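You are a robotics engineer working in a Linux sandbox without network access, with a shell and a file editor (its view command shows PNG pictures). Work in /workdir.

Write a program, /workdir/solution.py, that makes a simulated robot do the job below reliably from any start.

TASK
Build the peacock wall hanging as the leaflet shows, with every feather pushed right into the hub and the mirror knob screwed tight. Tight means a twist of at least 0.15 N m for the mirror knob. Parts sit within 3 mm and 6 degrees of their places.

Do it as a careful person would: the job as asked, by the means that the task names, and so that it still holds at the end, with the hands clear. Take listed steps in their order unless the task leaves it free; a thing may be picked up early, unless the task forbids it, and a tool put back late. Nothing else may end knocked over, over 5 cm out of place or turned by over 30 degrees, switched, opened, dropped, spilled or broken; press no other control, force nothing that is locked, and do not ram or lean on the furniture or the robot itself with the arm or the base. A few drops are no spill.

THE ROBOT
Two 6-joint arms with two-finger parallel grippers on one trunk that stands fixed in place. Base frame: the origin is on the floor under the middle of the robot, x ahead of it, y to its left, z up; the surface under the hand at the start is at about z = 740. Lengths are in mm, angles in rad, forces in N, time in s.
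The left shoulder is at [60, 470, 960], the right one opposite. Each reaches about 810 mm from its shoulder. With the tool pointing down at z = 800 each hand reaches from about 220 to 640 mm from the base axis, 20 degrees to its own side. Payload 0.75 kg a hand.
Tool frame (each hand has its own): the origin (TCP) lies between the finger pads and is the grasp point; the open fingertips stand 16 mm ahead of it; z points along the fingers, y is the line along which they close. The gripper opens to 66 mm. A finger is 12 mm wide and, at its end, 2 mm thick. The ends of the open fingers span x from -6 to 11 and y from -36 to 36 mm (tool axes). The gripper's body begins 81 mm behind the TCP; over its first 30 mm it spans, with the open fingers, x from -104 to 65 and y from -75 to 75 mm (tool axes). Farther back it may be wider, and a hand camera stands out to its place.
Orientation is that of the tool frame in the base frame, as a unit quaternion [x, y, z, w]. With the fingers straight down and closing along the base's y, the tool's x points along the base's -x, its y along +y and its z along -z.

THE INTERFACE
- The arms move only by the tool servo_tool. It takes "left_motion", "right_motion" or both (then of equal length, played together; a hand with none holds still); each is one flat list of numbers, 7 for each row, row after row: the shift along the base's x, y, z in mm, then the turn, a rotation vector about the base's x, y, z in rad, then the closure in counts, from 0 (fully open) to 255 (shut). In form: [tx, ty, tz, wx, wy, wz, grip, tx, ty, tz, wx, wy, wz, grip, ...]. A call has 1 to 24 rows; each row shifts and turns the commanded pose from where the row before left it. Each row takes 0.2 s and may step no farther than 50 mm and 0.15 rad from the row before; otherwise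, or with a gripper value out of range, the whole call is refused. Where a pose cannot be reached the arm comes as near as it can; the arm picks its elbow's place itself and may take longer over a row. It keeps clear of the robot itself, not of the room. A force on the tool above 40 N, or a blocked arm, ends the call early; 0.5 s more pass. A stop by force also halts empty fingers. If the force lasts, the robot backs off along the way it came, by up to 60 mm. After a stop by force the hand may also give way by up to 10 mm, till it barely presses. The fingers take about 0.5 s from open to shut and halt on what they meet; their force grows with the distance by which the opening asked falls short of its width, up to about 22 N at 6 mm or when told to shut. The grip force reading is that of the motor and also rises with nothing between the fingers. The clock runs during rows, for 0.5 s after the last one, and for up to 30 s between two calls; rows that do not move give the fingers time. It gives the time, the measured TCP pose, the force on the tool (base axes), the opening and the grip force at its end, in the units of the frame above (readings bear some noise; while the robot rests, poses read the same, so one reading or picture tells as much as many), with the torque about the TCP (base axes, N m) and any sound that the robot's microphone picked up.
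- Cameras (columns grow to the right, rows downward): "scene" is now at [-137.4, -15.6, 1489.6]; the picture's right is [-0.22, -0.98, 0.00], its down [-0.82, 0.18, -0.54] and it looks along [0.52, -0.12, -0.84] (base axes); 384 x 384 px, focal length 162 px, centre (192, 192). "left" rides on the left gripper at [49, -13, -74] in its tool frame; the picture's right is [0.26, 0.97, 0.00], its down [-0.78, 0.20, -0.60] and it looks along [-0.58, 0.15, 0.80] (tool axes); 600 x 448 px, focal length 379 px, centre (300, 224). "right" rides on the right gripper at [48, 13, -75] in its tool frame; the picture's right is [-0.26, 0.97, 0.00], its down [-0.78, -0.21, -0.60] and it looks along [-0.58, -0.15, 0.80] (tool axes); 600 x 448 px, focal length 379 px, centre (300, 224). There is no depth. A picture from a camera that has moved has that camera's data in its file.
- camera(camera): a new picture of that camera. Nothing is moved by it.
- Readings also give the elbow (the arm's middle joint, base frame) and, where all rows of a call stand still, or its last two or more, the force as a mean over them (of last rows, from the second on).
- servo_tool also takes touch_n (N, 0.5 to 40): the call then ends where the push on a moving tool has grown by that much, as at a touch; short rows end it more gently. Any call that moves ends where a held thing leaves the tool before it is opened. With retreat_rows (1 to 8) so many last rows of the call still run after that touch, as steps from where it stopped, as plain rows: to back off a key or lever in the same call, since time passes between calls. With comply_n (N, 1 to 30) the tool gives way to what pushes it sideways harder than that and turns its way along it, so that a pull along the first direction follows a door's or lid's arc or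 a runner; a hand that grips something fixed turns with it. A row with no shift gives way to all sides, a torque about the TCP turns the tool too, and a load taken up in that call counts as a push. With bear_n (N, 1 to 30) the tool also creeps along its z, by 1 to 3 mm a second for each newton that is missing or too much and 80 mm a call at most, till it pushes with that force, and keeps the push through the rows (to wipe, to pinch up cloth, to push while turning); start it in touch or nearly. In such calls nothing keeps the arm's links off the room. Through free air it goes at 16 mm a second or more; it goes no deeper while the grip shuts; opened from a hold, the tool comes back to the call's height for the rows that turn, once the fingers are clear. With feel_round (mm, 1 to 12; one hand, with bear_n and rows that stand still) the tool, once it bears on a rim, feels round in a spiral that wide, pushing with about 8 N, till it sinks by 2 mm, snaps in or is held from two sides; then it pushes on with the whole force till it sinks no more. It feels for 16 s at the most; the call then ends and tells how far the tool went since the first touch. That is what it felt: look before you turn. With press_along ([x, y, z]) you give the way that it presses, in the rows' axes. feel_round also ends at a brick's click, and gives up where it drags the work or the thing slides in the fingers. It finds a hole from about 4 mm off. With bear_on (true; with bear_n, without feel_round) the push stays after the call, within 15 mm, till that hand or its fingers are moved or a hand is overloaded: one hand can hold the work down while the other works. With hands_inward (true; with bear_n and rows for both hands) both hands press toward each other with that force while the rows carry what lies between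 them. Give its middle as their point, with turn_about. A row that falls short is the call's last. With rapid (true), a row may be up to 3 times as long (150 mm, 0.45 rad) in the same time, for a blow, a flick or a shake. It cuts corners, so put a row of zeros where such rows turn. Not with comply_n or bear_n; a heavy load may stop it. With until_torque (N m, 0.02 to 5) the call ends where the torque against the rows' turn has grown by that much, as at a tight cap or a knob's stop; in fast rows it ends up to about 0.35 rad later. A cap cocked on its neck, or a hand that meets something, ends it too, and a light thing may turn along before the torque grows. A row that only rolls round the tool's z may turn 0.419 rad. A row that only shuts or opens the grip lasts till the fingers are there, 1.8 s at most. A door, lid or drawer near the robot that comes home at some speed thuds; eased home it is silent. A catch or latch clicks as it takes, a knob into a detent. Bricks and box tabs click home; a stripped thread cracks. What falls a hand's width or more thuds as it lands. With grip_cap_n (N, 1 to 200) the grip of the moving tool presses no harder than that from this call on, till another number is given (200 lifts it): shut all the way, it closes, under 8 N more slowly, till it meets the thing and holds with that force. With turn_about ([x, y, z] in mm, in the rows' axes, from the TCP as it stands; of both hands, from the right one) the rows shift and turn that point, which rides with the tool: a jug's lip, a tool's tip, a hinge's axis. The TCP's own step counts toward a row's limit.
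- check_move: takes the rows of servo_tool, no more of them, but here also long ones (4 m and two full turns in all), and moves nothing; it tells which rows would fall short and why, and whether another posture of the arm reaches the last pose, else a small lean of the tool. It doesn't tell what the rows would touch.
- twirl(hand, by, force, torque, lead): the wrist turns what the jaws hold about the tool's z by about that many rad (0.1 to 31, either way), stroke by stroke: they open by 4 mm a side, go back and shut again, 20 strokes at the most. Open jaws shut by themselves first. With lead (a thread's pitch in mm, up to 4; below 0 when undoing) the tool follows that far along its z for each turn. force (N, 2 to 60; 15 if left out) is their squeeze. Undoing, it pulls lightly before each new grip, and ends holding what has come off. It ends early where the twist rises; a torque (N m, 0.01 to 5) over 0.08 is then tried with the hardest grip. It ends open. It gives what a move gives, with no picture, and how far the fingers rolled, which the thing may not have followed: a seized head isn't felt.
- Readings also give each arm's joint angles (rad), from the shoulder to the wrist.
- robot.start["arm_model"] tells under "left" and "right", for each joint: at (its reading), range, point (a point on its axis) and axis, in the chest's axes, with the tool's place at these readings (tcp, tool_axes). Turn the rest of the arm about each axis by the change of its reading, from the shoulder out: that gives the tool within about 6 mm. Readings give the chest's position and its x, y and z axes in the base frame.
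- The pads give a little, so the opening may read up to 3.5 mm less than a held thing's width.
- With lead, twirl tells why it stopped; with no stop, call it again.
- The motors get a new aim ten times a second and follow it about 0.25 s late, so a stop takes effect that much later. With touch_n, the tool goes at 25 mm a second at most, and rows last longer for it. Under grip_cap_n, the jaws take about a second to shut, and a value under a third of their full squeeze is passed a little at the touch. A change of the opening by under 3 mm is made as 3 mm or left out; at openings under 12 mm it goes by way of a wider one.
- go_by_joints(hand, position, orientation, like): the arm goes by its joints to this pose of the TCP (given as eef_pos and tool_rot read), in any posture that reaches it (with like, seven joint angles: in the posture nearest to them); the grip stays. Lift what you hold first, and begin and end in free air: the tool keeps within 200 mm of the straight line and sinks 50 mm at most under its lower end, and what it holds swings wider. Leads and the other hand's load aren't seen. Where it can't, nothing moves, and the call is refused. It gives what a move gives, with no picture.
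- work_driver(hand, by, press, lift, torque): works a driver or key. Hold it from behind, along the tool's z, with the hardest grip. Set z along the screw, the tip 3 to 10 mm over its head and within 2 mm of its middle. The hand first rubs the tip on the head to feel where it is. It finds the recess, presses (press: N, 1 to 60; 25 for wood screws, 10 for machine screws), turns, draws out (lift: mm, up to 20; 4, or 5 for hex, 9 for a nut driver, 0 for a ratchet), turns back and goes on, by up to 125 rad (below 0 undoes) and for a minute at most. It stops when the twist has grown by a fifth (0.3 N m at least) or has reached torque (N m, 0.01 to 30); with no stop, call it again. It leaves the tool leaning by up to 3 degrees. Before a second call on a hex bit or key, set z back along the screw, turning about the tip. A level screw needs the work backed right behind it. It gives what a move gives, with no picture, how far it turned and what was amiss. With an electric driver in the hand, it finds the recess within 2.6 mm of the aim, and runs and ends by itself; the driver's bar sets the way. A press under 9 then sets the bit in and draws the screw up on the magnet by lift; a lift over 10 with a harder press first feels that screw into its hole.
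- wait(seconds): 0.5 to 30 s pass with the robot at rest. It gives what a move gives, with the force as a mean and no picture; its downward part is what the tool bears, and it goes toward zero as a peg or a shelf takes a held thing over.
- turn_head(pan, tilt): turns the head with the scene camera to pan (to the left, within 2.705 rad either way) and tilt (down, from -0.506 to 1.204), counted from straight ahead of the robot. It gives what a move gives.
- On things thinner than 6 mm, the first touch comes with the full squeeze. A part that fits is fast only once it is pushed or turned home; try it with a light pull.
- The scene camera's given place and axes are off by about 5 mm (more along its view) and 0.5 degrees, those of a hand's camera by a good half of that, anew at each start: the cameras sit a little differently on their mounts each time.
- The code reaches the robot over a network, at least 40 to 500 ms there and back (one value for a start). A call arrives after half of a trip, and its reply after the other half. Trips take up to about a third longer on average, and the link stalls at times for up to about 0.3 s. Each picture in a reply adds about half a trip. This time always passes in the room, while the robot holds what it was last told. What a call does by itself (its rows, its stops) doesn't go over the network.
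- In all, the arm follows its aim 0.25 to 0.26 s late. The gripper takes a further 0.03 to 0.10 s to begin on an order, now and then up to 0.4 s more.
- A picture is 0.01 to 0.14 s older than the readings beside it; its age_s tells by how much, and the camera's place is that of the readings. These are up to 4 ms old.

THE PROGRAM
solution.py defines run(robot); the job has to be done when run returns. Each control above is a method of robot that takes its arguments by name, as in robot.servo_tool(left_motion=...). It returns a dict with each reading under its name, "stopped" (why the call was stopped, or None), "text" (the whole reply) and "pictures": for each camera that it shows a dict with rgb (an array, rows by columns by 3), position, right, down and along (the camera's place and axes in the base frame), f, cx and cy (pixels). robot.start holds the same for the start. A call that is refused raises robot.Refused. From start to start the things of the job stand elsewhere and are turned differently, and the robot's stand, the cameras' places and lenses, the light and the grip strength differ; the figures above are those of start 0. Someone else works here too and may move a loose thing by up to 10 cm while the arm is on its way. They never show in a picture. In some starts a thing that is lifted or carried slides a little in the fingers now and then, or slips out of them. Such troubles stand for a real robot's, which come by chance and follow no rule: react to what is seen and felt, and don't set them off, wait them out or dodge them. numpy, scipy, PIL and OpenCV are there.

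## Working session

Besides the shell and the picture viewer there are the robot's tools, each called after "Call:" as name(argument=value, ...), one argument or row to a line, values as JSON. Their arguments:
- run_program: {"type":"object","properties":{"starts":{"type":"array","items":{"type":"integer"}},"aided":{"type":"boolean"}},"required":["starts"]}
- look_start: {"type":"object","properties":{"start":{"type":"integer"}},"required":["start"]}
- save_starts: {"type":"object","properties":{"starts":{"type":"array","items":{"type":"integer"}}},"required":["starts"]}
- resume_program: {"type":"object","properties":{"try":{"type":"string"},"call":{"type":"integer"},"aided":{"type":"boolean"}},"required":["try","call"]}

Start 0 reads:
time: 0.0
left_eef_pos: [276.2, 86.1, 1052.3]
left_tool_rot: [0.002, 1.0, 0.01, -0.006]
left_ft_force: [0.1, -0.6, -0.6]
left_wrist_torque: [0.02, 0.0, 0.01]
left_gripper_width: 66.0
left_gripper_force: 0.0
left_joint angles: [1.058, 0.302, 0.0, 1.192, 0.002, 1.672, 1.052]
left_elbow: [131.8, 342.9, 1228.9]
right_eef_pos: [306.4, -176.5, 1079.7]
right_tool_rot: [-0.003, 1.0, -0.007, -0.005]
right_ft_force: [-0.7, -0.1, -0.4]
right_wrist_torque: [0.01, 0.03, 0.0]
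right_gripper_width: 66.0
right_gripper_force: 0.0
right_joint angles: [0.873, 0.096, 0.0, 1.388, 0.0, 1.677, 0.867]
right_elbow: [116.1, -402.9, 1253.1]
chest position: [-0.1, -0.0, 959.7]
chest axes: [[1.0, 0.0, 0.0], [0.0, 1.0, 0.0], [0.0, 0.0, 1.0]]
head pan, tilt: [-0.22, 1.004]
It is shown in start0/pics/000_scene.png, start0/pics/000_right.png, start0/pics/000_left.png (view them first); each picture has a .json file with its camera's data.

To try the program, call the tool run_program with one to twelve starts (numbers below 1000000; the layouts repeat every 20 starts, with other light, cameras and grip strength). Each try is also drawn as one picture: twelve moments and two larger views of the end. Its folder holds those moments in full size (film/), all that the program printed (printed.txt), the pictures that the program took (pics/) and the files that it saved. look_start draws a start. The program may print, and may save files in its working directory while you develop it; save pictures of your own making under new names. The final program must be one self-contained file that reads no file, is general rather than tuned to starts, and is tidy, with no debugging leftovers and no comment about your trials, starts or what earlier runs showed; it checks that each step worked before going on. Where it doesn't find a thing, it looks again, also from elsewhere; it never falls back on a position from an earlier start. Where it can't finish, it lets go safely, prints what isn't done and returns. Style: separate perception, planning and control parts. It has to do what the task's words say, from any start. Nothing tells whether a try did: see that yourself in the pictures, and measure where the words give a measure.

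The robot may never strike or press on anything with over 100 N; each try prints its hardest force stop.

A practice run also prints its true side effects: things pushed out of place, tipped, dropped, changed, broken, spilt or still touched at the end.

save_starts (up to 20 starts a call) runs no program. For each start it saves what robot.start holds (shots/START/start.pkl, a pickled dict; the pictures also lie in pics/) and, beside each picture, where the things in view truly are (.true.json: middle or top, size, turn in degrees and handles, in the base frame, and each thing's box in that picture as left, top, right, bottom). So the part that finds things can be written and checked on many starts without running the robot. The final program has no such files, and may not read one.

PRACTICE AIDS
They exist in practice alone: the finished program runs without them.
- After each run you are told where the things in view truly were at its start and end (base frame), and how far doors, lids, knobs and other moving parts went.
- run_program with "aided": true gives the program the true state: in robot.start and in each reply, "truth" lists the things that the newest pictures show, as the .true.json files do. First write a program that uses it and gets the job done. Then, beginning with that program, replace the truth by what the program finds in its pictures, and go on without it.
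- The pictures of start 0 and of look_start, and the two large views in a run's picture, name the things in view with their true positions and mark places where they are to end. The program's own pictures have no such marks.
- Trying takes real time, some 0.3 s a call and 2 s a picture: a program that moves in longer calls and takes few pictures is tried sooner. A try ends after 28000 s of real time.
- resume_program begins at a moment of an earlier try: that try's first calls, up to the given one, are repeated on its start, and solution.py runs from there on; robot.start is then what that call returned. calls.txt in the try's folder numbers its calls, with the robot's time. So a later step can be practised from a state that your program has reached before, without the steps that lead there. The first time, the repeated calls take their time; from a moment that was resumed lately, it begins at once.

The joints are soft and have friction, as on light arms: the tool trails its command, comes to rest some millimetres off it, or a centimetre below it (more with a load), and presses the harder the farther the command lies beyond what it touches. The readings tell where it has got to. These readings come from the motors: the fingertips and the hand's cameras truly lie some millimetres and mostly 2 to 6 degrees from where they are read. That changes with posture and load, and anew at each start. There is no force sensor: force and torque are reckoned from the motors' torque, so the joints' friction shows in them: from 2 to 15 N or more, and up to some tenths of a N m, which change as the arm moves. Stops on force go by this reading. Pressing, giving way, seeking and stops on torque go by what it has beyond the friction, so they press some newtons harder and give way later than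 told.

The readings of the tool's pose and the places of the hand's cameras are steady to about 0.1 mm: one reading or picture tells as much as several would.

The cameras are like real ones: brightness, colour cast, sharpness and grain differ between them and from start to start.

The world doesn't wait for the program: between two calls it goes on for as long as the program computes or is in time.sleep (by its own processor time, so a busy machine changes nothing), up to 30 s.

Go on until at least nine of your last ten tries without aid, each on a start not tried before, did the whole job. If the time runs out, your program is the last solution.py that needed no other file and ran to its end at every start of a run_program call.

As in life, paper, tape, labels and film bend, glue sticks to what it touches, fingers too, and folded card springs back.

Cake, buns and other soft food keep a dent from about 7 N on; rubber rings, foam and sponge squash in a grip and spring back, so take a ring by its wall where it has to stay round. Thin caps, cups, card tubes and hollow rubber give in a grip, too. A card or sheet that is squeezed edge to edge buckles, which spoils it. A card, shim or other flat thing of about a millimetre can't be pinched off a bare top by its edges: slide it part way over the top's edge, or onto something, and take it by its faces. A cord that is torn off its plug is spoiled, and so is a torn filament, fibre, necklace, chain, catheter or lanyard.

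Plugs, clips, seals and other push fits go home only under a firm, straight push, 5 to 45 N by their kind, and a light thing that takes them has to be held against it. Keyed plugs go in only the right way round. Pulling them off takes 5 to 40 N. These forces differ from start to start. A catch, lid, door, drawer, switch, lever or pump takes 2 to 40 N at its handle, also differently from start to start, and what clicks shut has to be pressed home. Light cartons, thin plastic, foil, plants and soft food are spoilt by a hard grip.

```bash
cd /workdir; ls -laR . | head -60; cat start0/pics/*.json; nproc; free -g; python3 -c "import numpy, scipy, cv2, PIL, sys; print(sys.version, numpy.__version__, scipy.__version__, cv2.__version__, PIL.__version__)"
```

```text
.:
total 16
drwxr-xr-x  4 agent agent 4096 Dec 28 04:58 .
drwxr-xr-x 22 root  root  4096 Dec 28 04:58 ..
drwxr-xr-x  2 agent agent 4096 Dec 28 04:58 pics
drwxr-xr-x  3 agent agent 4096 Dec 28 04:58 start0

./pics:
total 8
drwxr-xr-x 2 agent agent 4096 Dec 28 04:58 .
drwxr-xr-x 4 agent agent 4096 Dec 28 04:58 ..

./start0:
total 12
drwxr-xr-x 3 agent agent 4096 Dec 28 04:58 .
drwxr-xr-x 4 agent agent 4096 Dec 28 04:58 ..
drwxr-xr-x 2 agent agent 4096 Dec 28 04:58 pics

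./start0/pics:
total 1004
drwxr-xr-x 2 agent agent   4096 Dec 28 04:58 .
drwxr-xr-x 3 agent agent   4096 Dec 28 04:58 ..
-rw-r--r-- 1 agent agent    195 Jan  1  1970 000_left.json
-rw-r--r-- 1 agent agent 455080 Jan  1  1970 000_left.png
-rw-r--r-- 1 agent agent    198 Jan  1  1970 000_right.json
-rw-r--r-- 1 agent agent 338428 Jan  1  1970 000_right.png
-rw-r--r-- 1 agent agent    197 Jan  1  1970 000_scene.json
-rw-r--r-- 1 agent agent 208668 Jan  1  1970 000_scene.png
{"position": [228.3, 71.3, 1127.2], "right": [-0.2506, 0.9679, 0.0215], "down": [0.7838, 0.1897, 0.5913], "along": [0.5682, 0.1651, -0.8062], "f": 378.6, "cx": 300.0, "cy": 224.0, "age_s": 0.049}{"position": [259.2, -164.0, 1155.1], "right": [0.2525, 0.9674, -0.017], "down": [0.7828, -0.1939, 0.5914], "along": [0.5688, -0.1627, -0.8063], "f": 378.6, "cx": 300.0, "cy": 224.0, "age_s": 0.044}{"position": [-137.4, -15.6, 1489.6], "right": [-0.2181, -0.9759, 0.0], "down": [-0.823, 0.1839, -0.5374], "along": [0.5245, -0.1172, -0.8433], "f": 162.5, "cx": 192.0, "cy": 192.0, "age_s": 0.038}2
               total        used        free      shared  buff/cache   available
Mem:               3           0           3           0           0           3
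Swap:              0           0           0
3.13.15 (main, Aug  5 2026, 12:25:43) [GCC 15.3.0] 2.3.5 1.16.1 4.12.0 12.3.0
```

View /workdir/start0/pics/000_scene.png

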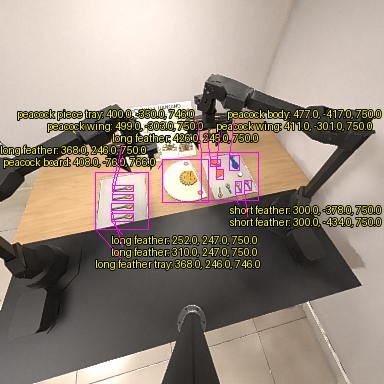

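View /workdir/start0/pics/000_right.png

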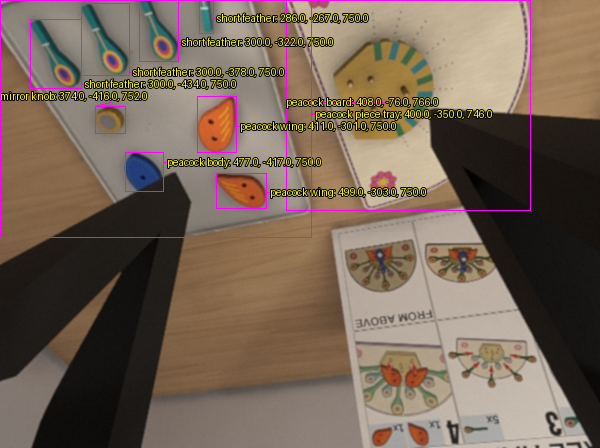

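View /workdir/start0/pics/000_left.png

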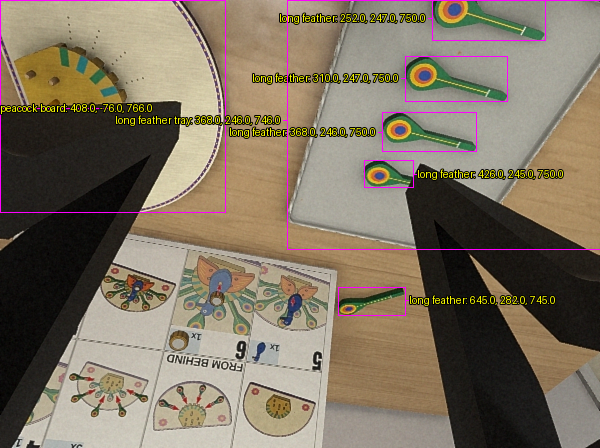

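Call:
save_starts(
  starts=[0,1,2,3,4,5,6,7,8,9,10,11,12,13,14,15,16,17,18,19],
)

```text
shots/0: start.pkl, pics/000_scene.true.json, pics/000_right.true.json, pics/000_left.true.json
shots/1: start.pkl, pics/000_scene.true.json, pics/000_right.true.json, pics/000_left.true.json
shots/2: start.pkl, pics/000_scene.true.json, pics/000_right.true.json, pics/000_left.true.json
shots/3: start.pkl, pics/000_scene.true.json, pics/000_right.true.json, pics/000_left.true.json
shots/4: start.pkl, pics/000_scene.true.json, pics/000_right.true.json, pics/000_left.true.json
shots/5: start.pkl, pics/000_scene.true.json, pics/000_right.true.json, pics/000_left.true.json
shots/6: start.pkl, pics/000_scene.true.json, pics/000_right.true.json, pics/000_left.true.json
shots/7: start.pkl, pics/000_scene.true.json, pics/000_right.true.json, pics/000_left.true.json
shots/8: start.pkl, pics/000_scene.true.json, pics/000_right.true.json, pics/000_left.true.json
shots/9: start.pkl, pics/000_scene.true.json, pics/000_right.true.json, pics/000_left.true.json
shots/10: start.pkl, pics/000_scene.true.json, pics/000_right.true.json, pics/000_left.true.json
shots/11: start.pkl, pics/000_scene.true.json, pics/000_right.true.json, pics/000_left.true.json
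shots/12: start.pkl, pics/000_scene.true.json, pics/000_right.true.json, pics/000_left.true.json
shots/13: start.pkl, pics/000_scene.true.json, pics/000_right.true.json, pics/000_left.true.json
shots/14: start.pkl, pics/000_scene.true.json, pics/000_right.true.json, pics/000_left.true.json
shots/15: start.pkl, pics/000_scene.true.json, pics/000_right.true.json, pics/000_left.true.json
shots/16: start.pkl, pics/000_scene.true.json, pics/000_right.true.json, pics/000_left.true.json
shots/17: start.pkl, pics/000_scene.true.json, pics/000_right.true.json, pics/000_left.true.json
shots/18: start.pkl, pics/000_scene.true.json, pics/000_right.true.json, pics/000_left.true.json
shots/19: start.pkl, pics/000_scene.true.json, pics/000_right.true.json, pics/000_left.true.json
```

Call:
look_start(
  start=1,
)

```text
time: 0.0
left_eef_pos: [339.5, 98.8, 973.8]
left_tool_rot: [0.002, 1.0, 0.009, -0.006]
left_ft_force: [0.2, 0.7, 0.3]
left_wrist_torque: [-0.01, 0.01, -0.05]
left_gripper_width: 66.1
left_gripper_force: 0.1
left_joint angles: [0.925, 0.401, 0.0, 1.302, 0.0, 1.461, 0.92]
left_elbow: [163.0, 333.0, 1212.9]
right_eef_pos: [317.9, -155.2, 1044.0]
right_tool_rot: [-0.002, 1.0, -0.008, -0.007]
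right_ft_force: [0.1, -0.4, 0.2]
right_wrist_torque: [-0.02, 0.03, 0.0]
right_gripper_width: 66.1
right_gripper_force: 0.0
right_joint angles: [0.885, 0.176, 0.0, 1.4, 0.0, 1.588, 0.88]
right_elbow: [129.8, -383.9, 1244.9]
chest position: [-0.2, -0.0, 960.0]
chest axes: [[1.0, 0.0, 0.0], [0.0, 1.0, 0.0], [0.0, 0.0, 1.0]]
head pan, tilt: [-0.101, 0.916]
pictures: runs/002_start1/pics/000_scene.png, runs/002_start1/pics/000_right.png, runs/002_start1/pics/000_left.png
```

```bash
cd /workdir; ls -R shots/0 runs; python3 -c "
import json
for c in ['scene','right','left']:
    print(c, json.dumps(json.load(open(f'shots/0/pics/000_{c}.true.json')),indent=None))
import pickle
d=pickle.load(open('shots/0/start.pkl','rb'))
for k,v in d.items():
    if k!='pictures': print(k, v)
"
```

```text
runs:
002_start1

runs/002_start1:
pics

runs/002_start1/pics:
000_left.json
000_left.png
000_right.json
000_right.png
000_scene.json
000_scene.png

shots/0:
pics
start.pkl

shots/0/pics:
000_left.json
000_left.png
000_left.true.json
000_right.json
000_right.png
000_right.true.json
000_scene.json
000_scene.png
000_scene.true.json
scene {"time_s": 0.0, "things": [{"name": "peacock board", "centre": [408.0, -76.0, 766.0], "size": [296.0, 206.0, 53.0], "yaw": 9.0, "tilt": 0, "foot_top_z": [740.0, 793.0], "box": [162, 159, 208, 202]}, {"name": "long feather", "centre": [252.0, 247.0, 750.0], "size": [106.0, 30.0, 10.0], "yaw": -91.0, "tilt": 0, "foot_top_z": [745.0, 755.0], "box": [111, 213, 133, 221]}, {"name": "short feather", "centre": [286.0, -267.0, 750.0], "size": [64.0, 24.0, 10.0], "yaw": 167.0, "tilt": 0, "foot_top_z": [745.0, 755.0]}, {"name": "long feather", "centre": [310.0, 247.0, 750.0], "size": [106.0, 30.0, 10.0], "yaw": -91.0, "tilt": 0, "foot_top_z": [745.0, 755.0], "box": [111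, 203, 133, 210]}, {"name": "short feather", "centre": [300.0, -322.0, 750.0], "size": [64.0, 24.0, 10.0], "yaw": 0.0, "tilt": 0, "foot_top_z": [745.0, 755.0]}, {"name": "long feather", "centre": [368.0, 246.0, 750.0], "size": [106.0, 30.0, 10.0], "yaw": -91.0, "tilt": 0, "foot_top_z": [745.0, 755.0], "box": [112, 194, 133, 200]}, {"name": "short feather", "centre": [300.0, -378.0, 750.0], "size": [64.0, 24.0, 10.0], "yaw": 0.0, "tilt": 0, "foot_top_z": [745.0, 755.0], "box": [235, 181, 241, 192]}, {"name": "long feather", "centre": [426.0, 245.0, 750.0], "size": [106.0, 30.0, 10.0], "yaw": -91.0, "tilt": 0, "foot_top_z": [745.0, 755.0], "box": [112, 185, 133, 191]}, {"name": "short feather", "centre": [300.0, -434.0, 750.0], "size": [64.0, 24.0, 10.0], "yaw": 0.0, "tilt": 0, "foot_top_z": [745.0, 755.0], "box": [244, 180, 251, 190]}, {"name": "long feather", "centre": [645.0, 282.0, 745.0], "size": [106.0, 30.0, 10.0], "yaw": -51.0, "tilt": 0, "foot_top_z": [740.0, 750.0]}, {"name": "peacock wing", "centre": [411.0, -301.0, 750.0], "size": [52.0, 56.0, 10.0], "yaw": -90.0, "tilt": 0, "foot_top_z": [745.0, 755.0], "box": [216, 169, 223, 179]}, {"name": "peacock wing", "centre": [499.0, -303.0, 750.0], "size": [52.0, 56.0, 10.0], "yaw": -90.0, "tilt": 0, "foot_top_z": [745.0, 755.0], "box": [210, 159, 220, 166]}, {"name": "peacock body", "centre": [477.0, -417.0, 750.0], "size": [42.0, 113.0, 10.0], "yaw": -90.0, "tilt": 0, "foot_top_z": [745.0, 755.0], "box": [229, 155, 239, 170]}, {"name": "mirror knob", "centre": [374.0, -416.0, 752.0], "size": [27.0, 27.0, 14.0], "yaw": -90.0, "tilt": 0, "foot_top_z": [745.0, 759.0]}, {"name": "long feather tray", "centre": [368.0, 246.0, 746.0], "size": [250.0, 310.0, 12.0], "yaw": -91.0, "tilt": 0, "foot_top_z": [740.0, 752.0], "box":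 [95, 172, 148, 229]}, {"name": "peacock piece tray", "centre": [400.0, -350.0, 746.0], "size": [250.0, 310.0, 12.0], "yaw": -90.0, "tilt": 0, "foot_top_z": [740.0, 752.0], "box": [201, 152, 258, 200]}]}
right {"time_s": 0.0, "things": [{"name": "peacock board", "centre": [408.0, -76.0, 766.0], "size": [296.0, 206.0, 53.0], "yaw": 9.0, "tilt": 0, "foot_top_z": [740.0, 793.0], "box": [286, 0, 530, 210]}, {"name": "long feather", "centre": [252.0, 247.0, 750.0], "size": [106.0, 30.0, 10.0], "yaw": -91.0, "tilt": 0, "foot_top_z": [745.0, 755.0]}, {"name": "short feather", "centre": [286.0, -267.0, 750.0], "size": [64.0, 24.0, 10.0], "yaw": 167.0, "tilt": 0, "foot_top_z": [745.0, 755.0], "box": [199, 0, 213, 33]}, {"name": "long feather", "centre": [310.0, 247.0, 750.0], "size": [106.0, 30.0, 10.0], "yaw": -91.0, "tilt": 0, "foot_top_z": [745.0, 755.0]}, {"name": "short feather", "centre": [300.0, -322.0, 750.0], "size": [64.0, 24.0, 10.0], "yaw": 0.0, "tilt": 0, "foot_top_z": [745.0, 755.0], "box": [139, 0, 178, 61]}, {"name": "long feather", "centre": [368.0, 246.0, 750.0], "size": [106.0, 30.0, 10.0], "yaw": -91.0, "tilt": 0, "foot_top_z": [745.0, 755.0]}, {"name": "short feather", "centre": [300.0, -378.0, 750.0], "size": [64.0, 24.0, 10.0], "yaw": 0.0, "tilt": 0, "foot_top_z": [745.0, 755.0], "box": [81, 3, 129, 75]}, {"name": "long feather", "centre": [426.0, 245.0, 750.0], "size": [106.0, 30.0, 10.0], "yaw": -91.0, "tilt": 0, "foot_top_z": [745.0, 755.0]}, {"name": "short feather", "centre": [300.0, -434.0, 750.0], "size": [64.0, 24.0, 10.0], "yaw": 0.0, "tilt": 0, "foot_top_z": [745.0, 755.0], "box": [30, 19, 81, 88]}, {"name": "long feather", "centre": [645.0, 282.0, 745.0], "size": [106.0, 30.0, 10.0], "yaw": -51.0, "tilt": 0, "foot_top_z": [740.0, 750.0]}, {"name":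 "peacock wing", "centre": [411.0, -301.0, 750.0], "size": [52.0, 56.0, 10.0], "yaw": -90.0, "tilt": 0, "foot_top_z": [745.0, 755.0], "box": [197, 96, 236, 152]}, {"name": "peacock wing", "centre": [499.0, -303.0, 750.0], "size": [52.0, 56.0, 10.0], "yaw": -90.0, "tilt": 0, "foot_top_z": [745.0, 755.0], "box": [216, 173, 266, 208]}, {"name": "peacock body", "centre": [477.0, -417.0, 750.0], "size": [42.0, 113.0, 10.0], "yaw": -90.0, "tilt": 0, "foot_top_z": [745.0, 755.0], "box": [125, 152, 163, 191]}, {"name": "mirror knob", "centre": [374.0, -416.0, 752.0], "size": [27.0, 27.0, 14.0], "yaw": -90.0, "tilt": 0, "foot_top_z": [745.0, 759.0], "box": [95, 106, 125, 133]}, {"name": "long feather tray", "centre": [368.0, 246.0, 746.0], "size": [250.0, 310.0, 12.0], "yaw": -91.0, "tilt": 0, "foot_top_z": [740.0, 752.0]}, {"name": "peacock piece tray", "centre": [400.0, -350.0, 746.0], "size": [250.0, 310.0, 12.0], "yaw": -90.0, "tilt": 0, "foot_top_z": [740.0, 752.0], "box": [0, 0, 311, 237]}]}
left {"time_s": 0.0, "things": [{"name": "peacock board", "centre": [408.0, -76.0, 766.0], "size": [296.0, 206.0, 53.0], "yaw": 9.0, "tilt": 0, "foot_top_z": [740.0, 793.0], "box": [0, 0, 225, 212]}, {"name": "long feather", "centre": [252.0, 247.0, 750.0], "size": [106.0, 30.0, 10.0], "yaw": -91.0, "tilt": 0, "foot_top_z": [745.0, 755.0], "box": [432, 0, 545, 40]}, {"name": "short feather", "centre": [286.0, -267.0, 750.0], "size": [64.0, 24.0, 10.0], "yaw": 167.0, "tilt": 0, "foot_top_z": [745.0, 755.0]}, {"name": "long feather", "centre": [310.0, 247.0, 750.0], "size": [106.0, 30.0, 10.0], "yaw": -91.0, "tilt": 0, "foot_top_z": [745.0, 755.0], "box": [405, 56, 507, 101]}, {"name": "short feather", "centre": [300.0, -322.0, 750.0], "size": [64.0, 24.0, 10.0], "yaw": 0.0, "tilt": 0, "foot_top_z":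 [745.0, 755.0]}, {"name": "long feather", "centre": [368.0, 246.0, 750.0], "size": [106.0, 30.0, 10.0], "yaw": -91.0, "tilt": 0, "foot_top_z": [745.0, 755.0], "box": [382, 112, 476, 151]}, {"name": "short feather", "centre": [300.0, -378.0, 750.0], "size": [64.0, 24.0, 10.0], "yaw": 0.0, "tilt": 0, "foot_top_z": [745.0, 755.0]}, {"name": "long feather", "centre": [426.0, 245.0, 750.0], "size": [106.0, 30.0, 10.0], "yaw": -91.0, "tilt": 0, "foot_top_z": [745.0, 755.0], "box": [364, 160, 413, 187]}, {"name": "short feather", "centre": [300.0, -434.0, 750.0], "size": [64.0, 24.0, 10.0], "yaw": 0.0, "tilt": 0, "foot_top_z": [745.0, 755.0]}, {"name": "long feather", "centre": [645.0, 282.0, 745.0], "size": [106.0, 30.0, 10.0], "yaw": -51.0, "tilt": 0, "foot_top_z": [740.0, 750.0], "box": [338, 287, 405, 315]}, {"name": "peacock wing", "centre": [411.0, -301.0, 750.0], "size": [52.0, 56.0, 10.0], "yaw": -90.0, "tilt": 0, "foot_top_z": [745.0, 755.0]}, {"name": "peacock wing", "centre": [499.0, -303.0, 750.0], "size": [52.0, 56.0, 10.0], "yaw": -90.0, "tilt": 0, "foot_top_z": [745.0, 755.0]}, {"name": "peacock body", "centre": [477.0, -417.0, 750.0], "size": [42.0, 113.0, 10.0], "yaw": -90.0, "tilt": 0, "foot_top_z": [745.0, 755.0]}, {"name": "mirror knob", "centre": [374.0, -416.0, 752.0], "size": [27.0, 27.0, 14.0], "yaw": -90.0, "tilt": 0, "foot_top_z": [745.0, 759.0]}, {"name": "long feather tray", "centre": [368.0, 246.0, 746.0], "size": [250.0, 310.0, 12.0], "yaw": -91.0, "tilt": 0, "foot_top_z": [740.0, 752.0], "box": [287, 0, 600, 249]}, {"name": "peacock piece tray", "centre": [400.0, -350.0, 746.0], "size": [250.0, 310.0, 12.0], "yaw": -90.0, "tilt": 0, "foot_top_z": [740.0, 752.0]}]}
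stopped None
text time: 0.0
left_eef_pos: [276.2, 86.1, 1052.3]
left_tool_rot: [0.002, 1.0, 0.01, -0.006]
left_ft_force: [0.1, -0.6, -0.6]
left_wrist_torque: [0.02, 0.0, 0.01]
left_gripper_width: 66.0
left_gripper_force: 0.0
left_joint angles: [1.058, 0.302, 0.0, 1.192, 0.002, 1.672, 1.052]
left_elbow: [131.8, 342.9, 1228.9]
right_eef_pos: [306.4, -176.5, 1079.7]
right_tool_rot: [-0.003, 1.0, -0.007, -0.005]
right_ft_force: [-0.7, -0.1, -0.4]
right_wrist_torque: [0.01, 0.03, 0.0]
right_gripper_width: 66.0
right_gripper_force: 0.0
right_joint angles: [0.873, 0.096, 0.0, 1.388, 0.0, 1.677, 0.867]
right_elbow: [116.1, -402.9, 1253.1]
chest position: [-0.1, -0.0, 959.7]
chest axes: [[1.0, 0.0, 0.0], [0.0, 1.0, 0.0], [0.0, 0.0, 1.0]]
head pan, tilt: [-0.22, 1.004]
time 0.0
left_eef_pos [276.2, 86.1, 1052.3]
left_tool_rot [0.002, 1.0, 0.01, -0.006]
left_ft_force [0.1, -0.6, -0.6]
left_wrist_torque [0.02, 0.0, 0.01]
left_gripper_width 66.0
left_gripper_force 0.0
left_joint angles [1.058, 0.302, 0.0, 1.192, 0.002, 1.672, 1.052]
left_elbow [131.8, 342.9, 1228.9]
right_eef_pos [306.4, -176.5, 1079.7]
right_tool_rot [-0.003, 1.0, -0.007, -0.005]
right_ft_force [-0.7, -0.1, -0.4]
right_wrist_torque [0.01, 0.03, 0.0]
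right_gripper_width 66.0
right_gripper_force 0.0
right_joint angles [0.873, 0.096, 0.0, 1.388, 0.0, 1.677, 0.867]
right_elbow [116.1, -402.9, 1253.1]
chest position [-0.1, -0.0, 959.7]
chest axes [[1.0, 0.0, 0.0], [0.0, 1.0, 0.0], [0.0, 0.0, 1.0]]
head pan, tilt [-0.22, 1.004]
arm_model {'left': {'at': [1.05767, 0.30177, 0.0, 1.19136, 0.00122, 1.67133, 1.05296], 'range': [[-3.05433, 3.05433], [-1.81514, 1.22173], [0.0, 0.0], [0.03491, 3.10669], [-3.05433, 3.05433], [-1.8326, 2.19911], [-3.05433, 3.05433]], 'point': [[60.0, 470.0, -48.1], [60.0, 470.0, 0.0], [60.0, 470.0, 0.0], [131.7, 342.8, 268.7], [229.6, 169.1, 284.2], [278.5, 82.2, 292.0], [277.3, 84.3, 187.3]], 'axis': [[0.0, 0.0, -1.0], [0.8712, 0.491, 0.0], [0.0, 0.0, 0.0], [0.8712, 0.491, 0.0], [-0.4895, 0.8686, -0.0775], [0.8712, 0.4909, -0.0011], [0.0123, -0.0195, 0.9997]], 'slides': [False, False, False, False, False, False, False], 'tcp': [276.2, 86.1, 92.3], 'tool_axes': [[-0.9999, 0.0039, 0.0116], [0.0041, 0.9998, 0.0194], [-0.0115, 0.0195, -0.9997]]}, 'right': {'at': [0.87284, 0.09564, 0.0, 1.38684, -0.0007, 1.67744, 0.86743], 'range': [[-3.05433, 3.05433], [-1.81514, 1.22173], [0.0, 0.0], [0.03491, 3.10669], [-3.05433, 3.05433], [-1.8326, 2.19911], [-3.05433, 3.05433]], 'point': [[60.0, -470.0, -48.0], [60.0, -470.0, 0.0], [60.0, -470.0, 0.0], [116.5, -402.6, 292.9], [244.5, -250.0, 310.6], [308.5, -173.7, 319.4], [307.4, -175.2, 214.7]], 'axis': [[0.0, 0.0, 1.0], [-0.7662, 0.6427, 0.0], [0.0, 0.0, 0.0], [-0.7662, 0.6427, 0.0], [0.6401, 0.7632, 0.0883], [-0.7661, 0.6427, -0.0007], [-0.0112, -0.0145, -0.9998]], 'slides': [False, False, False, False, False, False, False], 'tcp': [306.4, -176.6, 119.7], 'tool_axes': [[-0.9999, -0.0045, 0.0104], [-0.0046, 0.9999, -0.0144], [-0.0104, -0.0145, -0.9998]]}}
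```

View /workdir/runs/002_start1/pics/000_scene.png

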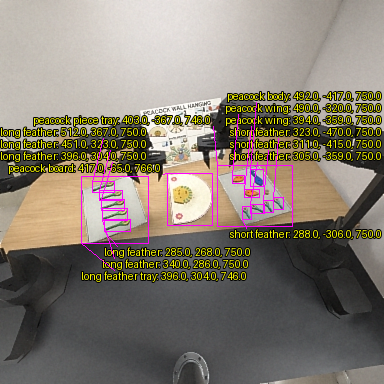

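View /workdir/runs/002_start1/pics/000_right.png

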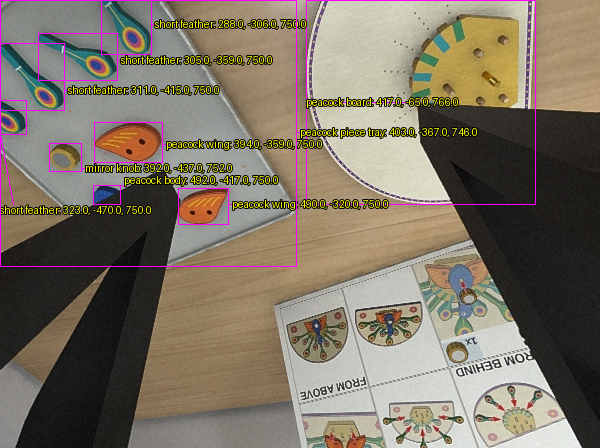

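View /workdir/runs/002_start1/pics/000_left.png

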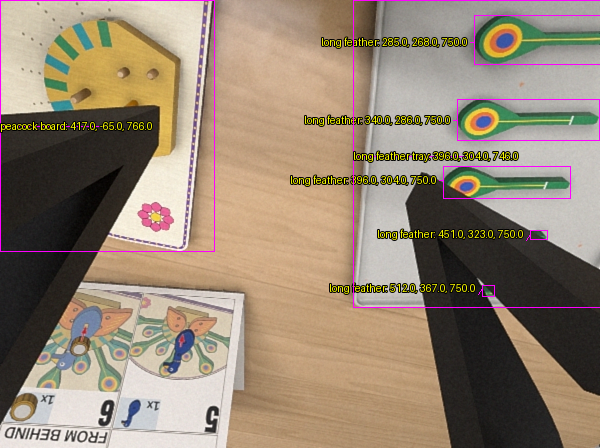

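```bash
cd /workdir; python3 -c "
import json,pickle
for s in range(20):
    th={}
    L=json.load(open(f'shots/{s}/pics/000_scene.true.json'))['things']
    d=pickle.load(open(f'shots/{s}/start.pkl','rb'))
    print('== start',s, d['left_eef_pos'], d['right_eef_pos'], d['head pan, tilt'], d['pictures']['scene']['position'], d['pictures']['scene']['f'], d['pictures']['left']['f'], d['pictures']['right']['f'])
    names={}
    for t in L:
        names.setdefault(t['name'],[]).append((tuple(int(v) for v in t['centre']),int(t['yaw'])) + ((t['tilt'],) if t['tilt'] else ()))
    for n,v in names.items(): print('  ',n, [t['size'] for t in L if t['name']==n][0],*v)
"
```

```text
== start 0 [276.2, 86.1, 1052.3] [306.4, -176.5, 1079.7] [-0.22, 1.004] [-137.4  -15.6 1489.6] 162.5 378.6 378.6
   peacock board [296.0, 206.0, 53.0] ((408, -76, 766), 9)
   long feather [106.0, 30.0, 10.0] ((252, 247, 750), -91) ((310, 247, 750), -91) ((368, 246, 750), -91) ((426, 245, 750), -91) ((645, 282, 745), -51)
   short feather [64.0, 24.0, 10.0] ((286, -267, 750), 167) ((300, -322, 750), 0) ((300, -378, 750), 0) ((300, -434, 750), 0)
   peacock wing [52.0, 56.0, 10.0] ((411, -301, 750), -90) ((499, -303, 750), -90)
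   peacock body [42.0, 113.0, 10.0] ((477, -417, 750), -90)
   mirror knob [27.0, 27.0, 14.0] ((374, -416, 752), -90)
   long feather tray [250.0, 310.0, 12.0] ((368, 246, 746), -91)
   peacock piece tray [250.0, 310.0, 12.0] ((400, -350, 746), -90)
== start 1 [339.5, 98.8, 973.8] [317.9, -155.2, 1044.0] [-0.101, 0.916] [-130.6   -7.7 1496. ] 190.3 378.6 378.6
   peacock board [296.0, 206.0, 53.0] ((417, -65, 766), -177)
   long feather [106.0, 30.0, 10.0] ((285, 268, 750), -72) ((340, 286, 750), -72) ((396, 304, 750), -72) ((451, 323, 750), -72) ((512, 367, 750), -66)
   short feather [64.0, 24.0, 10.0] ((288, -306, 750), 12) ((305, -359, 750), 47) ((311, -415, 750), 12) ((323, -470, 750), 12)
   peacock wing [52.0, 56.0, 10.0] ((394, -359, 750), 31) ((490, -320, 750), 155)
   peacock body [42.0, 113.0, 10.0] ((492, -417, 750), -78)
   mirror knob [27.0, 27.0, 14.0] ((392, -437, 752), -78)
   long feather tray [250.0, 310.0, 12.0] ((396, 304, 746), -72)
   peacock piece tray [250.0, 310.0, 12.0] ((403, -367, 746), -78)
== start 2 [321.8, 147.7, 1028.0] [281.1, -65.2, 1045.9] [0.051, 0.794] [-123.8    4.2 1505.8] 148.5 378.6 378.6
   peacock board [296.0, 206.0, 53.0] ((412, 76, 766), -15)
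   long feather [106.0, 30.0, 10.0] ((276, 454, 750), -103) ((333, 441, 750), -103) ((389, 428, 750), -103) ((446, 415, 750), -103) ((502, 401, 750), -103)
   short feather [64.0, 24.0, 10.0] ((309, -177, 750), -56) ((286, -234, 750), -7) ((279, -290, 750), -7) ((272, -345, 750), -7)
   peacock wing [52.0, 56.0, 10.0] ((400, -206, 750), 151) ((488, -204, 750), 139)
   peacock body [42.0, 113.0, 10.0] ((449, -351, 750), -97)
   mirror knob [27.0, 27.0, 14.0] ((348, -337, 752), -97)
   peacock piece tray [250.0, 310.0, 12.0] ((382, -274, 746), -97)
   long feather tray [250.0, 310.0, 12.0] ((389, 428, 746), -103)
== start 3 [332.6, 119.4, 1037.1] [312.9, -164.6, 1060.3] [-0.073, 0.998] [-135.5   -5.2 1490. ] 192.7 378.6 378.6
   peacock board [296.0, 206.0, 53.0] ((481, 7, 766), 5)
   long feather [106.0, 30.0, 10.0] ((369, 314, 750), -82) ((427, 322, 750), -82) ((484, 330, 750), -82) ((542, 338, 750), -82) ((599, 346, 750), -82)
   short feather [64.0, 24.0, 10.0] ((400, -266, 750), 0) ((400, -322, 750), 0) ((400, -378, 750), 0) ((400, -434, 750), 0)
   peacock wing [52.0, 56.0, 10.0] ((487, -268, 750), -176) ((599, -303, 750), -90)
   peacock body [42.0, 113.0, 10.0] ((577, -417, 750), -90)
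   mirror knob [27.0, 27.0, 14.0] ((474, -416, 752), -90)
   long feather tray [250.0, 310.0, 12.0] ((484, 330, 746), -82)
   peacock piece tray [250.0, 310.0, 12.0] ((500, -350, 746), -90)
== start 4 [333.2, 117.5, 1005.0] [318.6, -152.9, 1014.0] [-0.068, 1.042] [-138.4   -4.7 1486.9] 168.9 378.6 378.6
   peacock board [296.0, 206.0, 53.0] ((428, -32, 766), -25)
   long feather [106.0, 30.0, 10.0] ((332, 273, 750), -81) ((389, 282, 750), -81) ((446, 291, 750), -81) ((504, 301, 750), -81) ((561, 310, 750), -81)
   short feather [64.0, 24.0, 10.0] ((331, -268, 750), -84) ((322, -327, 750), -5) ((317, -382, 750), -5) ((312, -438, 750), -5)
   peacock wing [52.0, 56.0, 10.0] ((423, -291, 750), 63) ((519, -308, 750), -30)
   peacock body [42.0, 113.0, 10.0] ((490, -437, 750), -95)
   mirror knob [27.0, 27.0, 14.0] ((388, -427, 752), -95)
   long feather tray [250.0, 310.0, 12.0] ((446, 291, 746), -81)
   peacock piece tray [250.0, 310.0, 12.0] ((419, -363, 746), -95)
== start 5 [348.4, 231.7, 1063.5] [328.0, -129.3, 1018.0] [0.061, 0.82] [-125.     5.1 1503.6] 177.1 378.6 378.6
   peacock board [296.0, 206.0, 53.0] ((450, 102, 766), 10)
   long feather [106.0, 30.0, 10.0] ((322, 421, 750), -97) ((380, 413, 750), -97) ((437, 406, 750), -97) ((495, 399, 750), -97) ((553, 391, 750), -97)
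   short feather [64.0, 24.0, 10.0] ((353, -171, 750), 169) ((346, -222, 750), -4) ((342, -278, 750), -4) ((339, -334, 750), -4)
   peacock wing [52.0, 56.0, 10.0] ((454, -250, 750), -106) ((552, -187, 750), -135)
   peacock body [42.0, 113.0, 10.0] ((516, -328, 750), -94)
   mirror knob [27.0, 27.0, 14.0] ((414, -320, 752), -94)
   peacock piece tray [250.0, 310.0, 12.0] ((444, -256, 746), -94)
   long feather tray [250.0, 310.0, 12.0] ((437, 406, 746), -97)
== start 6 [343.1, 239.0, 1042.6] [341.0, -88.7, 1012.5] [0.157, 0.792] [-124.5   13.1 1506. ] 143.8 378.6 378.6
   peacock board [296.0, 206.0, 53.0] ((502, 119, 766), -164)
   long feather [106.0, 30.0, 10.0] ((364, 491, 750), -98) ((422, 483, 750), -98) ((479, 475, 750), -98) ((537, 467, 750), -98) ((707, 431, 745), 45)
   short feather [64.0, 24.0, 10.0] ((403, -134, 750), -2) ((401, -190, 750), -2) ((398, -246, 750), -2) ((396, -302, 750), -2)
   peacock wing [52.0, 56.0, 10.0] ((490, -127, 750), -64) ((573, -210, 750), 80)
   peacock body [42.0, 113.0, 10.0] ((573, -292, 750), -92)
   mirror knob [27.0, 27.0, 14.0] ((471, -287, 752), -92)
   peacock piece tray [250.0, 310.0, 12.0] ((500, -222, 746), -92)
   long feather tray [250.0, 310.0, 12.0] ((479, 475, 746), -98)
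== start 7 [388.8, 150.7, 951.1] [367.7, -197.0, 980.2] [-0.084, 1.037] [-138.1   -5.8 1487.2] 144.3 378.6 378.6
   peacock board [296.0, 206.0, 53.0] ((492, -14, 766), 173)
   long feather [106.0, 30.0, 10.0] ((370, 341, 750), -96) ((428, 336, 750), -96) ((486, 330, 750), -96) ((543, 324, 750), -96) ((719, 305, 745), -126)
   short feather [64.0, 24.0, 10.0] ((411, -282, 750), -3) ((408, -338, 750), -3) ((405, -394, 750), -3) ((402, -450, 750), -3)
   peacock wing [52.0, 56.0, 10.0] ((494, -283, 750), 159) ((588, -279, 750), -116)
   peacock body [42.0, 113.0, 10.0] ((579, -443, 750), -93)
   mirror knob [27.0, 27.0, 14.0] ((477, -436, 752), -93)
   long feather tray [250.0, 310.0, 12.0] ((486, 330, 746), -96)
   peacock piece tray [250.0, 310.0, 12.0] ((507, -371, 746), -93)
== start 8 [394.0, 254.2, 994.6] [278.4, -75.2, 1075.3] [0.141, 0.984] [-135.1   10.1 1490.9] 158.0 378.6 378.6
   peacock board [296.0, 206.0, 53.0] ((437, 41, 766), -160)
   long feather [106.0, 30.0, 10.0] ((328, 380, 750), -99) ((385, 371, 750), -99) ((443, 362, 750), -99) ((500, 354, 750), -99) ((557, 345, 750), -99)
   short feather [64.0, 24.0, 10.0] ((327, -179, 750), 1) ((328, -235, 750), 1) ((329, -291, 750), 1) ((330, -347, 750), 1)
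   peacock wing [52.0, 56.0, 10.0] ((426, -177, 750), -76) ((527, -212, 750), -89)
   peacock body [42.0, 113.0, 10.0] ((506, -327, 750), -89)
   mirror knob [27.0, 27.0, 14.0] ((404, -327, 752), -89)
   long feather tray [250.0, 310.0, 12.0] ((443, 362, 746), -99)
   peacock piece tray [250.0, 310.0, 12.0] ((429, -261, 746), -89)
== start 9 [311.4, 168.2, 1063.9] [275.4, -85.3, 1059.4] [0.129, 1.087] [-141.9    8.4 1483.8] 156.6 378.6 378.6
   peacock board [296.0, 206.0, 53.0] ((397, -26, 766), 168)
   long feather [106.0, 30.0, 10.0] ((276, 405, 750), -98) ((334, 398, 750), -98) ((391, 390, 750), -98) ((449, 382, 750), -98) ((634, 363, 745), -101)
   short feather [64.0, 24.0, 10.0] ((291, -228, 750), 169) ((282, -275, 750), 0) ((282, -331, 750), 0) ((283, -387, 750), 0)
   peacock wing [52.0, 56.0, 10.0] ((407, -301, 750), 90) ((473, -227, 750), 83)
   peacock body [42.0, 113.0, 10.0] ((459, -369, 750), -90)
   mirror knob [27.0, 27.0, 14.0] ((357, -368, 752), -90)
   long feather tray [250.0, 310.0, 12.0] ((391, 390, 746), -98)
   peacock piece tray [250.0, 310.0, 12.0] ((382, -302, 746), -90)
== start 10 [340.1, 94.3, 992.8] [420.1, -261.4, 1024.1] [-0.075, 0.824] [-125.3   -6.2 1503.4] 183.3 378.6 378.6
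   peacock board [296.0, 206.0, 53.0] ((421, -4, 766), 162)
   long feather [106.0, 30.0, 10.0] ((299, 315, 750), -87) ((357, 318, 750), -87) ((415, 321, 750), -87) ((472, 324, 750), -87) ((671, 310, 745), -130)
   short feather [64.0, 24.0, 10.0] ((329, -242, 750), 167) ((341, -320, 750), -3) ((338, -375, 750), -3) ((336, -431, 750), -3)
   peacock wing [52.0, 56.0, 10.0] ((434, -290, 750), -73) ((527, -267, 750), 23)
   peacock body [42.0, 113.0, 10.0] ((513, -422, 750), -93)
   mirror knob [27.0, 27.0, 14.0] ((411, -417, 752), -93)
   peacock piece tray [250.0, 310.0, 12.0] ((439, -352, 746), -93)
   long feather tray [250.0, 310.0, 12.0] ((415, 321, 746), -87)
== start 11 [363.0, 205.8, 979.6] [379.9, -172.1, 993.5] [0.019, 1.072] [-1.4030e+02  1.2000e+00  1.4849e+03] 159.0 378.6 378.6
   peacock board [296.0, 206.0, 53.0] ((472, 29, 766), -95)
   long feather [106.0, 30.0, 10.0] ((339, 379, 750), -100) ((397, 369, 750), -100) ((454, 359, 750), -100) ((511, 348, 750), -100) ((568, 338, 750), -100)
   short feather [64.0, 24.0, 10.0] ((331, -205, 750), -176) ((350, -272, 750), 0) ((350, -328, 750), 0) ((350, -384, 750), 0)
   peacock wing [52.0, 56.0, 10.0] ((448, -222, 750), -1) ((533, -281, 750), -32)
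   peacock body [42.0, 113.0, 10.0] ((527, -367, 750), -90)
   mirror knob [27.0, 27.0, 14.0] ((424, -366, 752), -90)
   peacock piece tray [250.0, 310.0, 12.0] ((450, -300, 746), -90)
   long feather tray [250.0, 310.0, 12.0] ((454, 358, 746), -100)
== start 12 [338.7, 100.9, 1006.8] [353.0, -223.4, 1053.6] [-0.187, 0.841] [-127.4  -15.  1501.9] 159.9 378.6 378.6
   peacock board [296.0, 206.0, 53.0] ((510, -46, 766), -169)
   long feather [106.0, 30.0, 10.0] ((364, 259, 750), -86) ((422, 263, 750), -86) ((480, 267, 750), -86) ((537, 271, 750), -86) ((736, 340, 745), -136)
   short feather [64.0, 24.0, 10.0] ((410, -251, 750), 164) ((395, -316, 750), 158) ((406, -385, 750), -5) ((401, -440, 750), -5)
   peacock wing [52.0, 56.0, 10.0] ((477, -317, 750), -4) ((602, -361, 750), -171)
   peacock body [42.0, 113.0, 10.0] ((578, -439, 750), -95)
   long feather tray [250.0, 310.0, 12.0] ((480, 267, 746), -86)
   peacock piece tray [250.0, 310.0, 12.0] ((508, -365, 746), -95)
== start 13 [350.3, 43.3, 1000.6] [408.6, -307.7, 1017.1] [-0.072, 0.99] [-134.9   -5.2 1490.6] 163.7 378.6 378.6
   peacock board [296.0, 206.0, 53.0] ((379, -107, 766), -166)
   long feather [106.0, 30.0, 10.0] ((259, 271, 750), -98) ((317, 264, 750), -98) ((374, 256, 750), -98) ((432, 248, 750), -98) ((489, 241, 750), -98)
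   short feather [64.0, 24.0, 10.0] ((312, -330, 750), 151) ((292, -383, 750), 2) ((294, -439, 750), 2) ((296, -495, 750), 2)
   peacock wing [52.0, 56.0, 10.0] ((407, -320, 750), 2) ((480, -405, 750), -74)
   peacock body [42.0, 113.0, 10.0] ((472, -472, 750), -88)
   mirror knob [27.0, 27.0, 14.0] ((369, -475, 752), -88)
   peacock piece tray [250.0, 310.0, 12.0] ((393, -408, 746), -88)
   long feather tray [250.0, 310.0, 12.0] ((374, 256, 746), -98)
== start 14 [280.3, 73.2, 1043.9] [355.3, -220.0, 1016.3] [-0.04, 1.1] [-142.3   -2.6 1483. ] 168.3 378.6 378.6
   peacock board [296.0, 206.0, 53.0] ((374, -42, 766), 27)
   long feather [106.0, 30.0, 10.0] ((281, 349, 750), -96) ((339, 343, 750), -96) ((397, 337, 750), -96) ((455, 331, 750), -96) ((512, 325, 750), -96)
   short feather [64.0, 24.0, 10.0] ((273, -267, 750), -1) ((272, -323, 750), -1) ((271, -379, 750), -1) ((270, -435, 750), -1)
   peacock wing [52.0, 56.0, 10.0] ((370, -265, 750), -62) ((471, -308, 750), -91)
   peacock body [42.0, 113.0, 10.0] ((447, -421, 750), -91)
   mirror knob [27.0, 27.0, 14.0] ((345, -418, 752), -91)
   peacock piece tray [250.0, 310.0, 12.0] ((372, -353, 746), -91)
   long feather tray [250.0, 310.0, 12.0] ((397, 337, 746), -96)
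== start 15 [323.5, 142.8, 1050.6] [323.8, -141.2, 999.4] [0.122, 0.834] [-126.3   10.  1502.4] 162.1 378.6 378.6
   peacock board [296.0, 206.0, 53.0] ((456, 67, 766), -90)
   long feather [106.0, 30.0, 10.0] ((346, 400, 750), -91) ((404, 399, 750), -91) ((462, 397, 750), -91) ((520, 396, 750), -91) ((687, 409, 745), -85)
   short feather [64.0, 24.0, 10.0] ((381, -195, 750), 29) ((397, -244, 750), 2) ((399, -300, 750), 2) ((400, -356, 750), 2)
   peacock wing [52.0, 56.0, 10.0] ((478, -218, 750), 29) ((562, -178, 750), 70)
   peacock body [42.0, 113.0, 10.0] ((576, -335, 750), -88)
   mirror knob [27.0, 27.0, 14.0] ((474, -336, 752), -88)
   peacock piece tray [250.0, 310.0, 12.0] ((498, -270, 746), -88)
   long feather tray [250.0, 310.0, 12.0] ((462, 397, 746), -91)
== start 16 [398.9, 242.2, 1010.7] [343.2, -77.3, 1005.5] [0.08, 0.857] [-127.1    6.4 1500.7] 152.6 378.6 378.6
   peacock board [296.0, 206.0, 53.0] ((504, 96, 766), 170)
   long feather [106.0, 30.0, 10.0] ((379, 388, 750), -90) ((437, 388, 750), -90) ((495, 387, 750), -90) ((553, 387, 750), -90) ((704, 461, 745), -130)
   short feather [64.0, 24.0, 10.0] ((395, -176, 750), 3) ((398, -231, 750), 3) ((401, -287, 750), 3) ((405, -343, 750), 3)
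   peacock wing [52.0, 56.0, 10.0] ((513, -243, 750), 122) ((596, -201, 750), -87)
   peacock body [42.0, 113.0, 10.0] ((580, -316, 750), -87)
   long feather tray [250.0, 310.0, 12.0] ((495, 387, 746), -90)
   peacock piece tray [250.0, 310.0, 12.0] ((500, -254, 746), -87)
== start 17 [433.4, 307.8, 982.0] [333.0, -114.7, 1009.9] [0.101, 0.812] [-124.9    8.3 1504.4] 193.6 378.6 378.6
   peacock board [296.0, 206.0, 53.0] ((416, 78, 766), -88)
   long feather [106.0, 30.0, 10.0] ((337, 431, 750), -104) ((393, 417, 750), -104) ((449, 404, 750), -104) ((506, 390, 750), -104) ((579, 427, 750), -80)
   short feather [64.0, 24.0, 10.0] ((363, -169, 750), 0) ((363, -225, 750), 0) ((364, -281, 750), 0) ((364, -337, 750), 0)
   peacock wing [52.0, 56.0, 10.0] ((454, -200, 750), -176) ((539, -220, 750), 45)
   peacock body [42.0, 113.0, 10.0] ((541, -319, 750), -90)
   mirror knob [27.0, 27.0, 14.0] ((438, -319, 752), -90)
   long feather tray [250.0, 310.0, 12.0] ((449, 404, 746), -104)
   peacock piece tray [250.0, 310.0, 12.0] ((464, -253, 746), -90)
== start 18 [313.5, 164.8, 1071.7] [330.9, -122.4, 1031.1] [0.01, 0.934] [-1.3120e+02  9.0000e-01  1.4947e+03] 191.4 378.6 378.6
   peacock board [296.0, 206.0, 53.0] ((472, -3, 766), -94)
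   long feather [106.0, 30.0, 10.0] ((371, 335, 750), -87) ((429, 338, 750), -87) ((487, 340, 750), -87) ((545, 343, 750), -87) ((698, 411, 745), -101)
   short feather [64.0, 24.0, 10.0] ((396, -218, 750), -1) ((395, -274, 750), -1) ((394, -330, 750), -1) ((393, -386, 750), -1)
   peacock wing [52.0, 56.0, 10.0] ((503, -218, 750), -14) ((594, -258, 750), -91)
   peacock body [42.0, 113.0, 10.0] ((570, -372, 750), -91)
   mirror knob [27.0, 27.0, 14.0] ((467, -369, 752), -91)
   peacock piece tray [250.0, 310.0, 12.0] ((494, -303, 746), -91)
   long feather tray [250.0, 310.0, 12.0] ((487, 340, 746), -87)
== start 19 [336.1, 107.7, 982.9] [358.6, -214.0, 1057.5] [-0.14, 1.007] [-136.6   -9.9 1489.2] 175.8 378.6 378.6
   peacock board [296.0, 206.0, 53.0] ((496, -16, 766), -6)
   long feather [106.0, 30.0, 10.0] ((368, 312, 750), -87) ((425, 315, 750), -87) ((483, 318, 750), -87) ((541, 322, 750), -87) ((742, 288, 745), 136)
   short feather [64.0, 24.0, 10.0] ((381, -281, 750), 3) ((383, -340, 750), 162) ((387, -393, 750), 3) ((391, -449, 750), 3)
   peacock wing [52.0, 56.0, 10.0] ((494, -309, 750), -87) ((584, -255, 750), -162)
   peacock body [42.0, 113.0, 10.0] ((566, -422, 750), -87)
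   long feather tray [250.0, 310.0, 12.0] ((483, 318, 746), -87)
   peacock piece tray [250.0, 310.0, 12.0] ((485, -359, 746), -87)
```

```bash
cd /workdir; mkdir -p v; python3 -c "
from PIL import Image
W=Image.new('RGB',(384*5,384*4))
for s in range(20):
    W.paste(Image.open(f'shots/{s}/pics/000_scene.png'),(384*(s%5),384*(s//5)))
W.save('v/all_scene.png')
"
```

```text
(no output)
```

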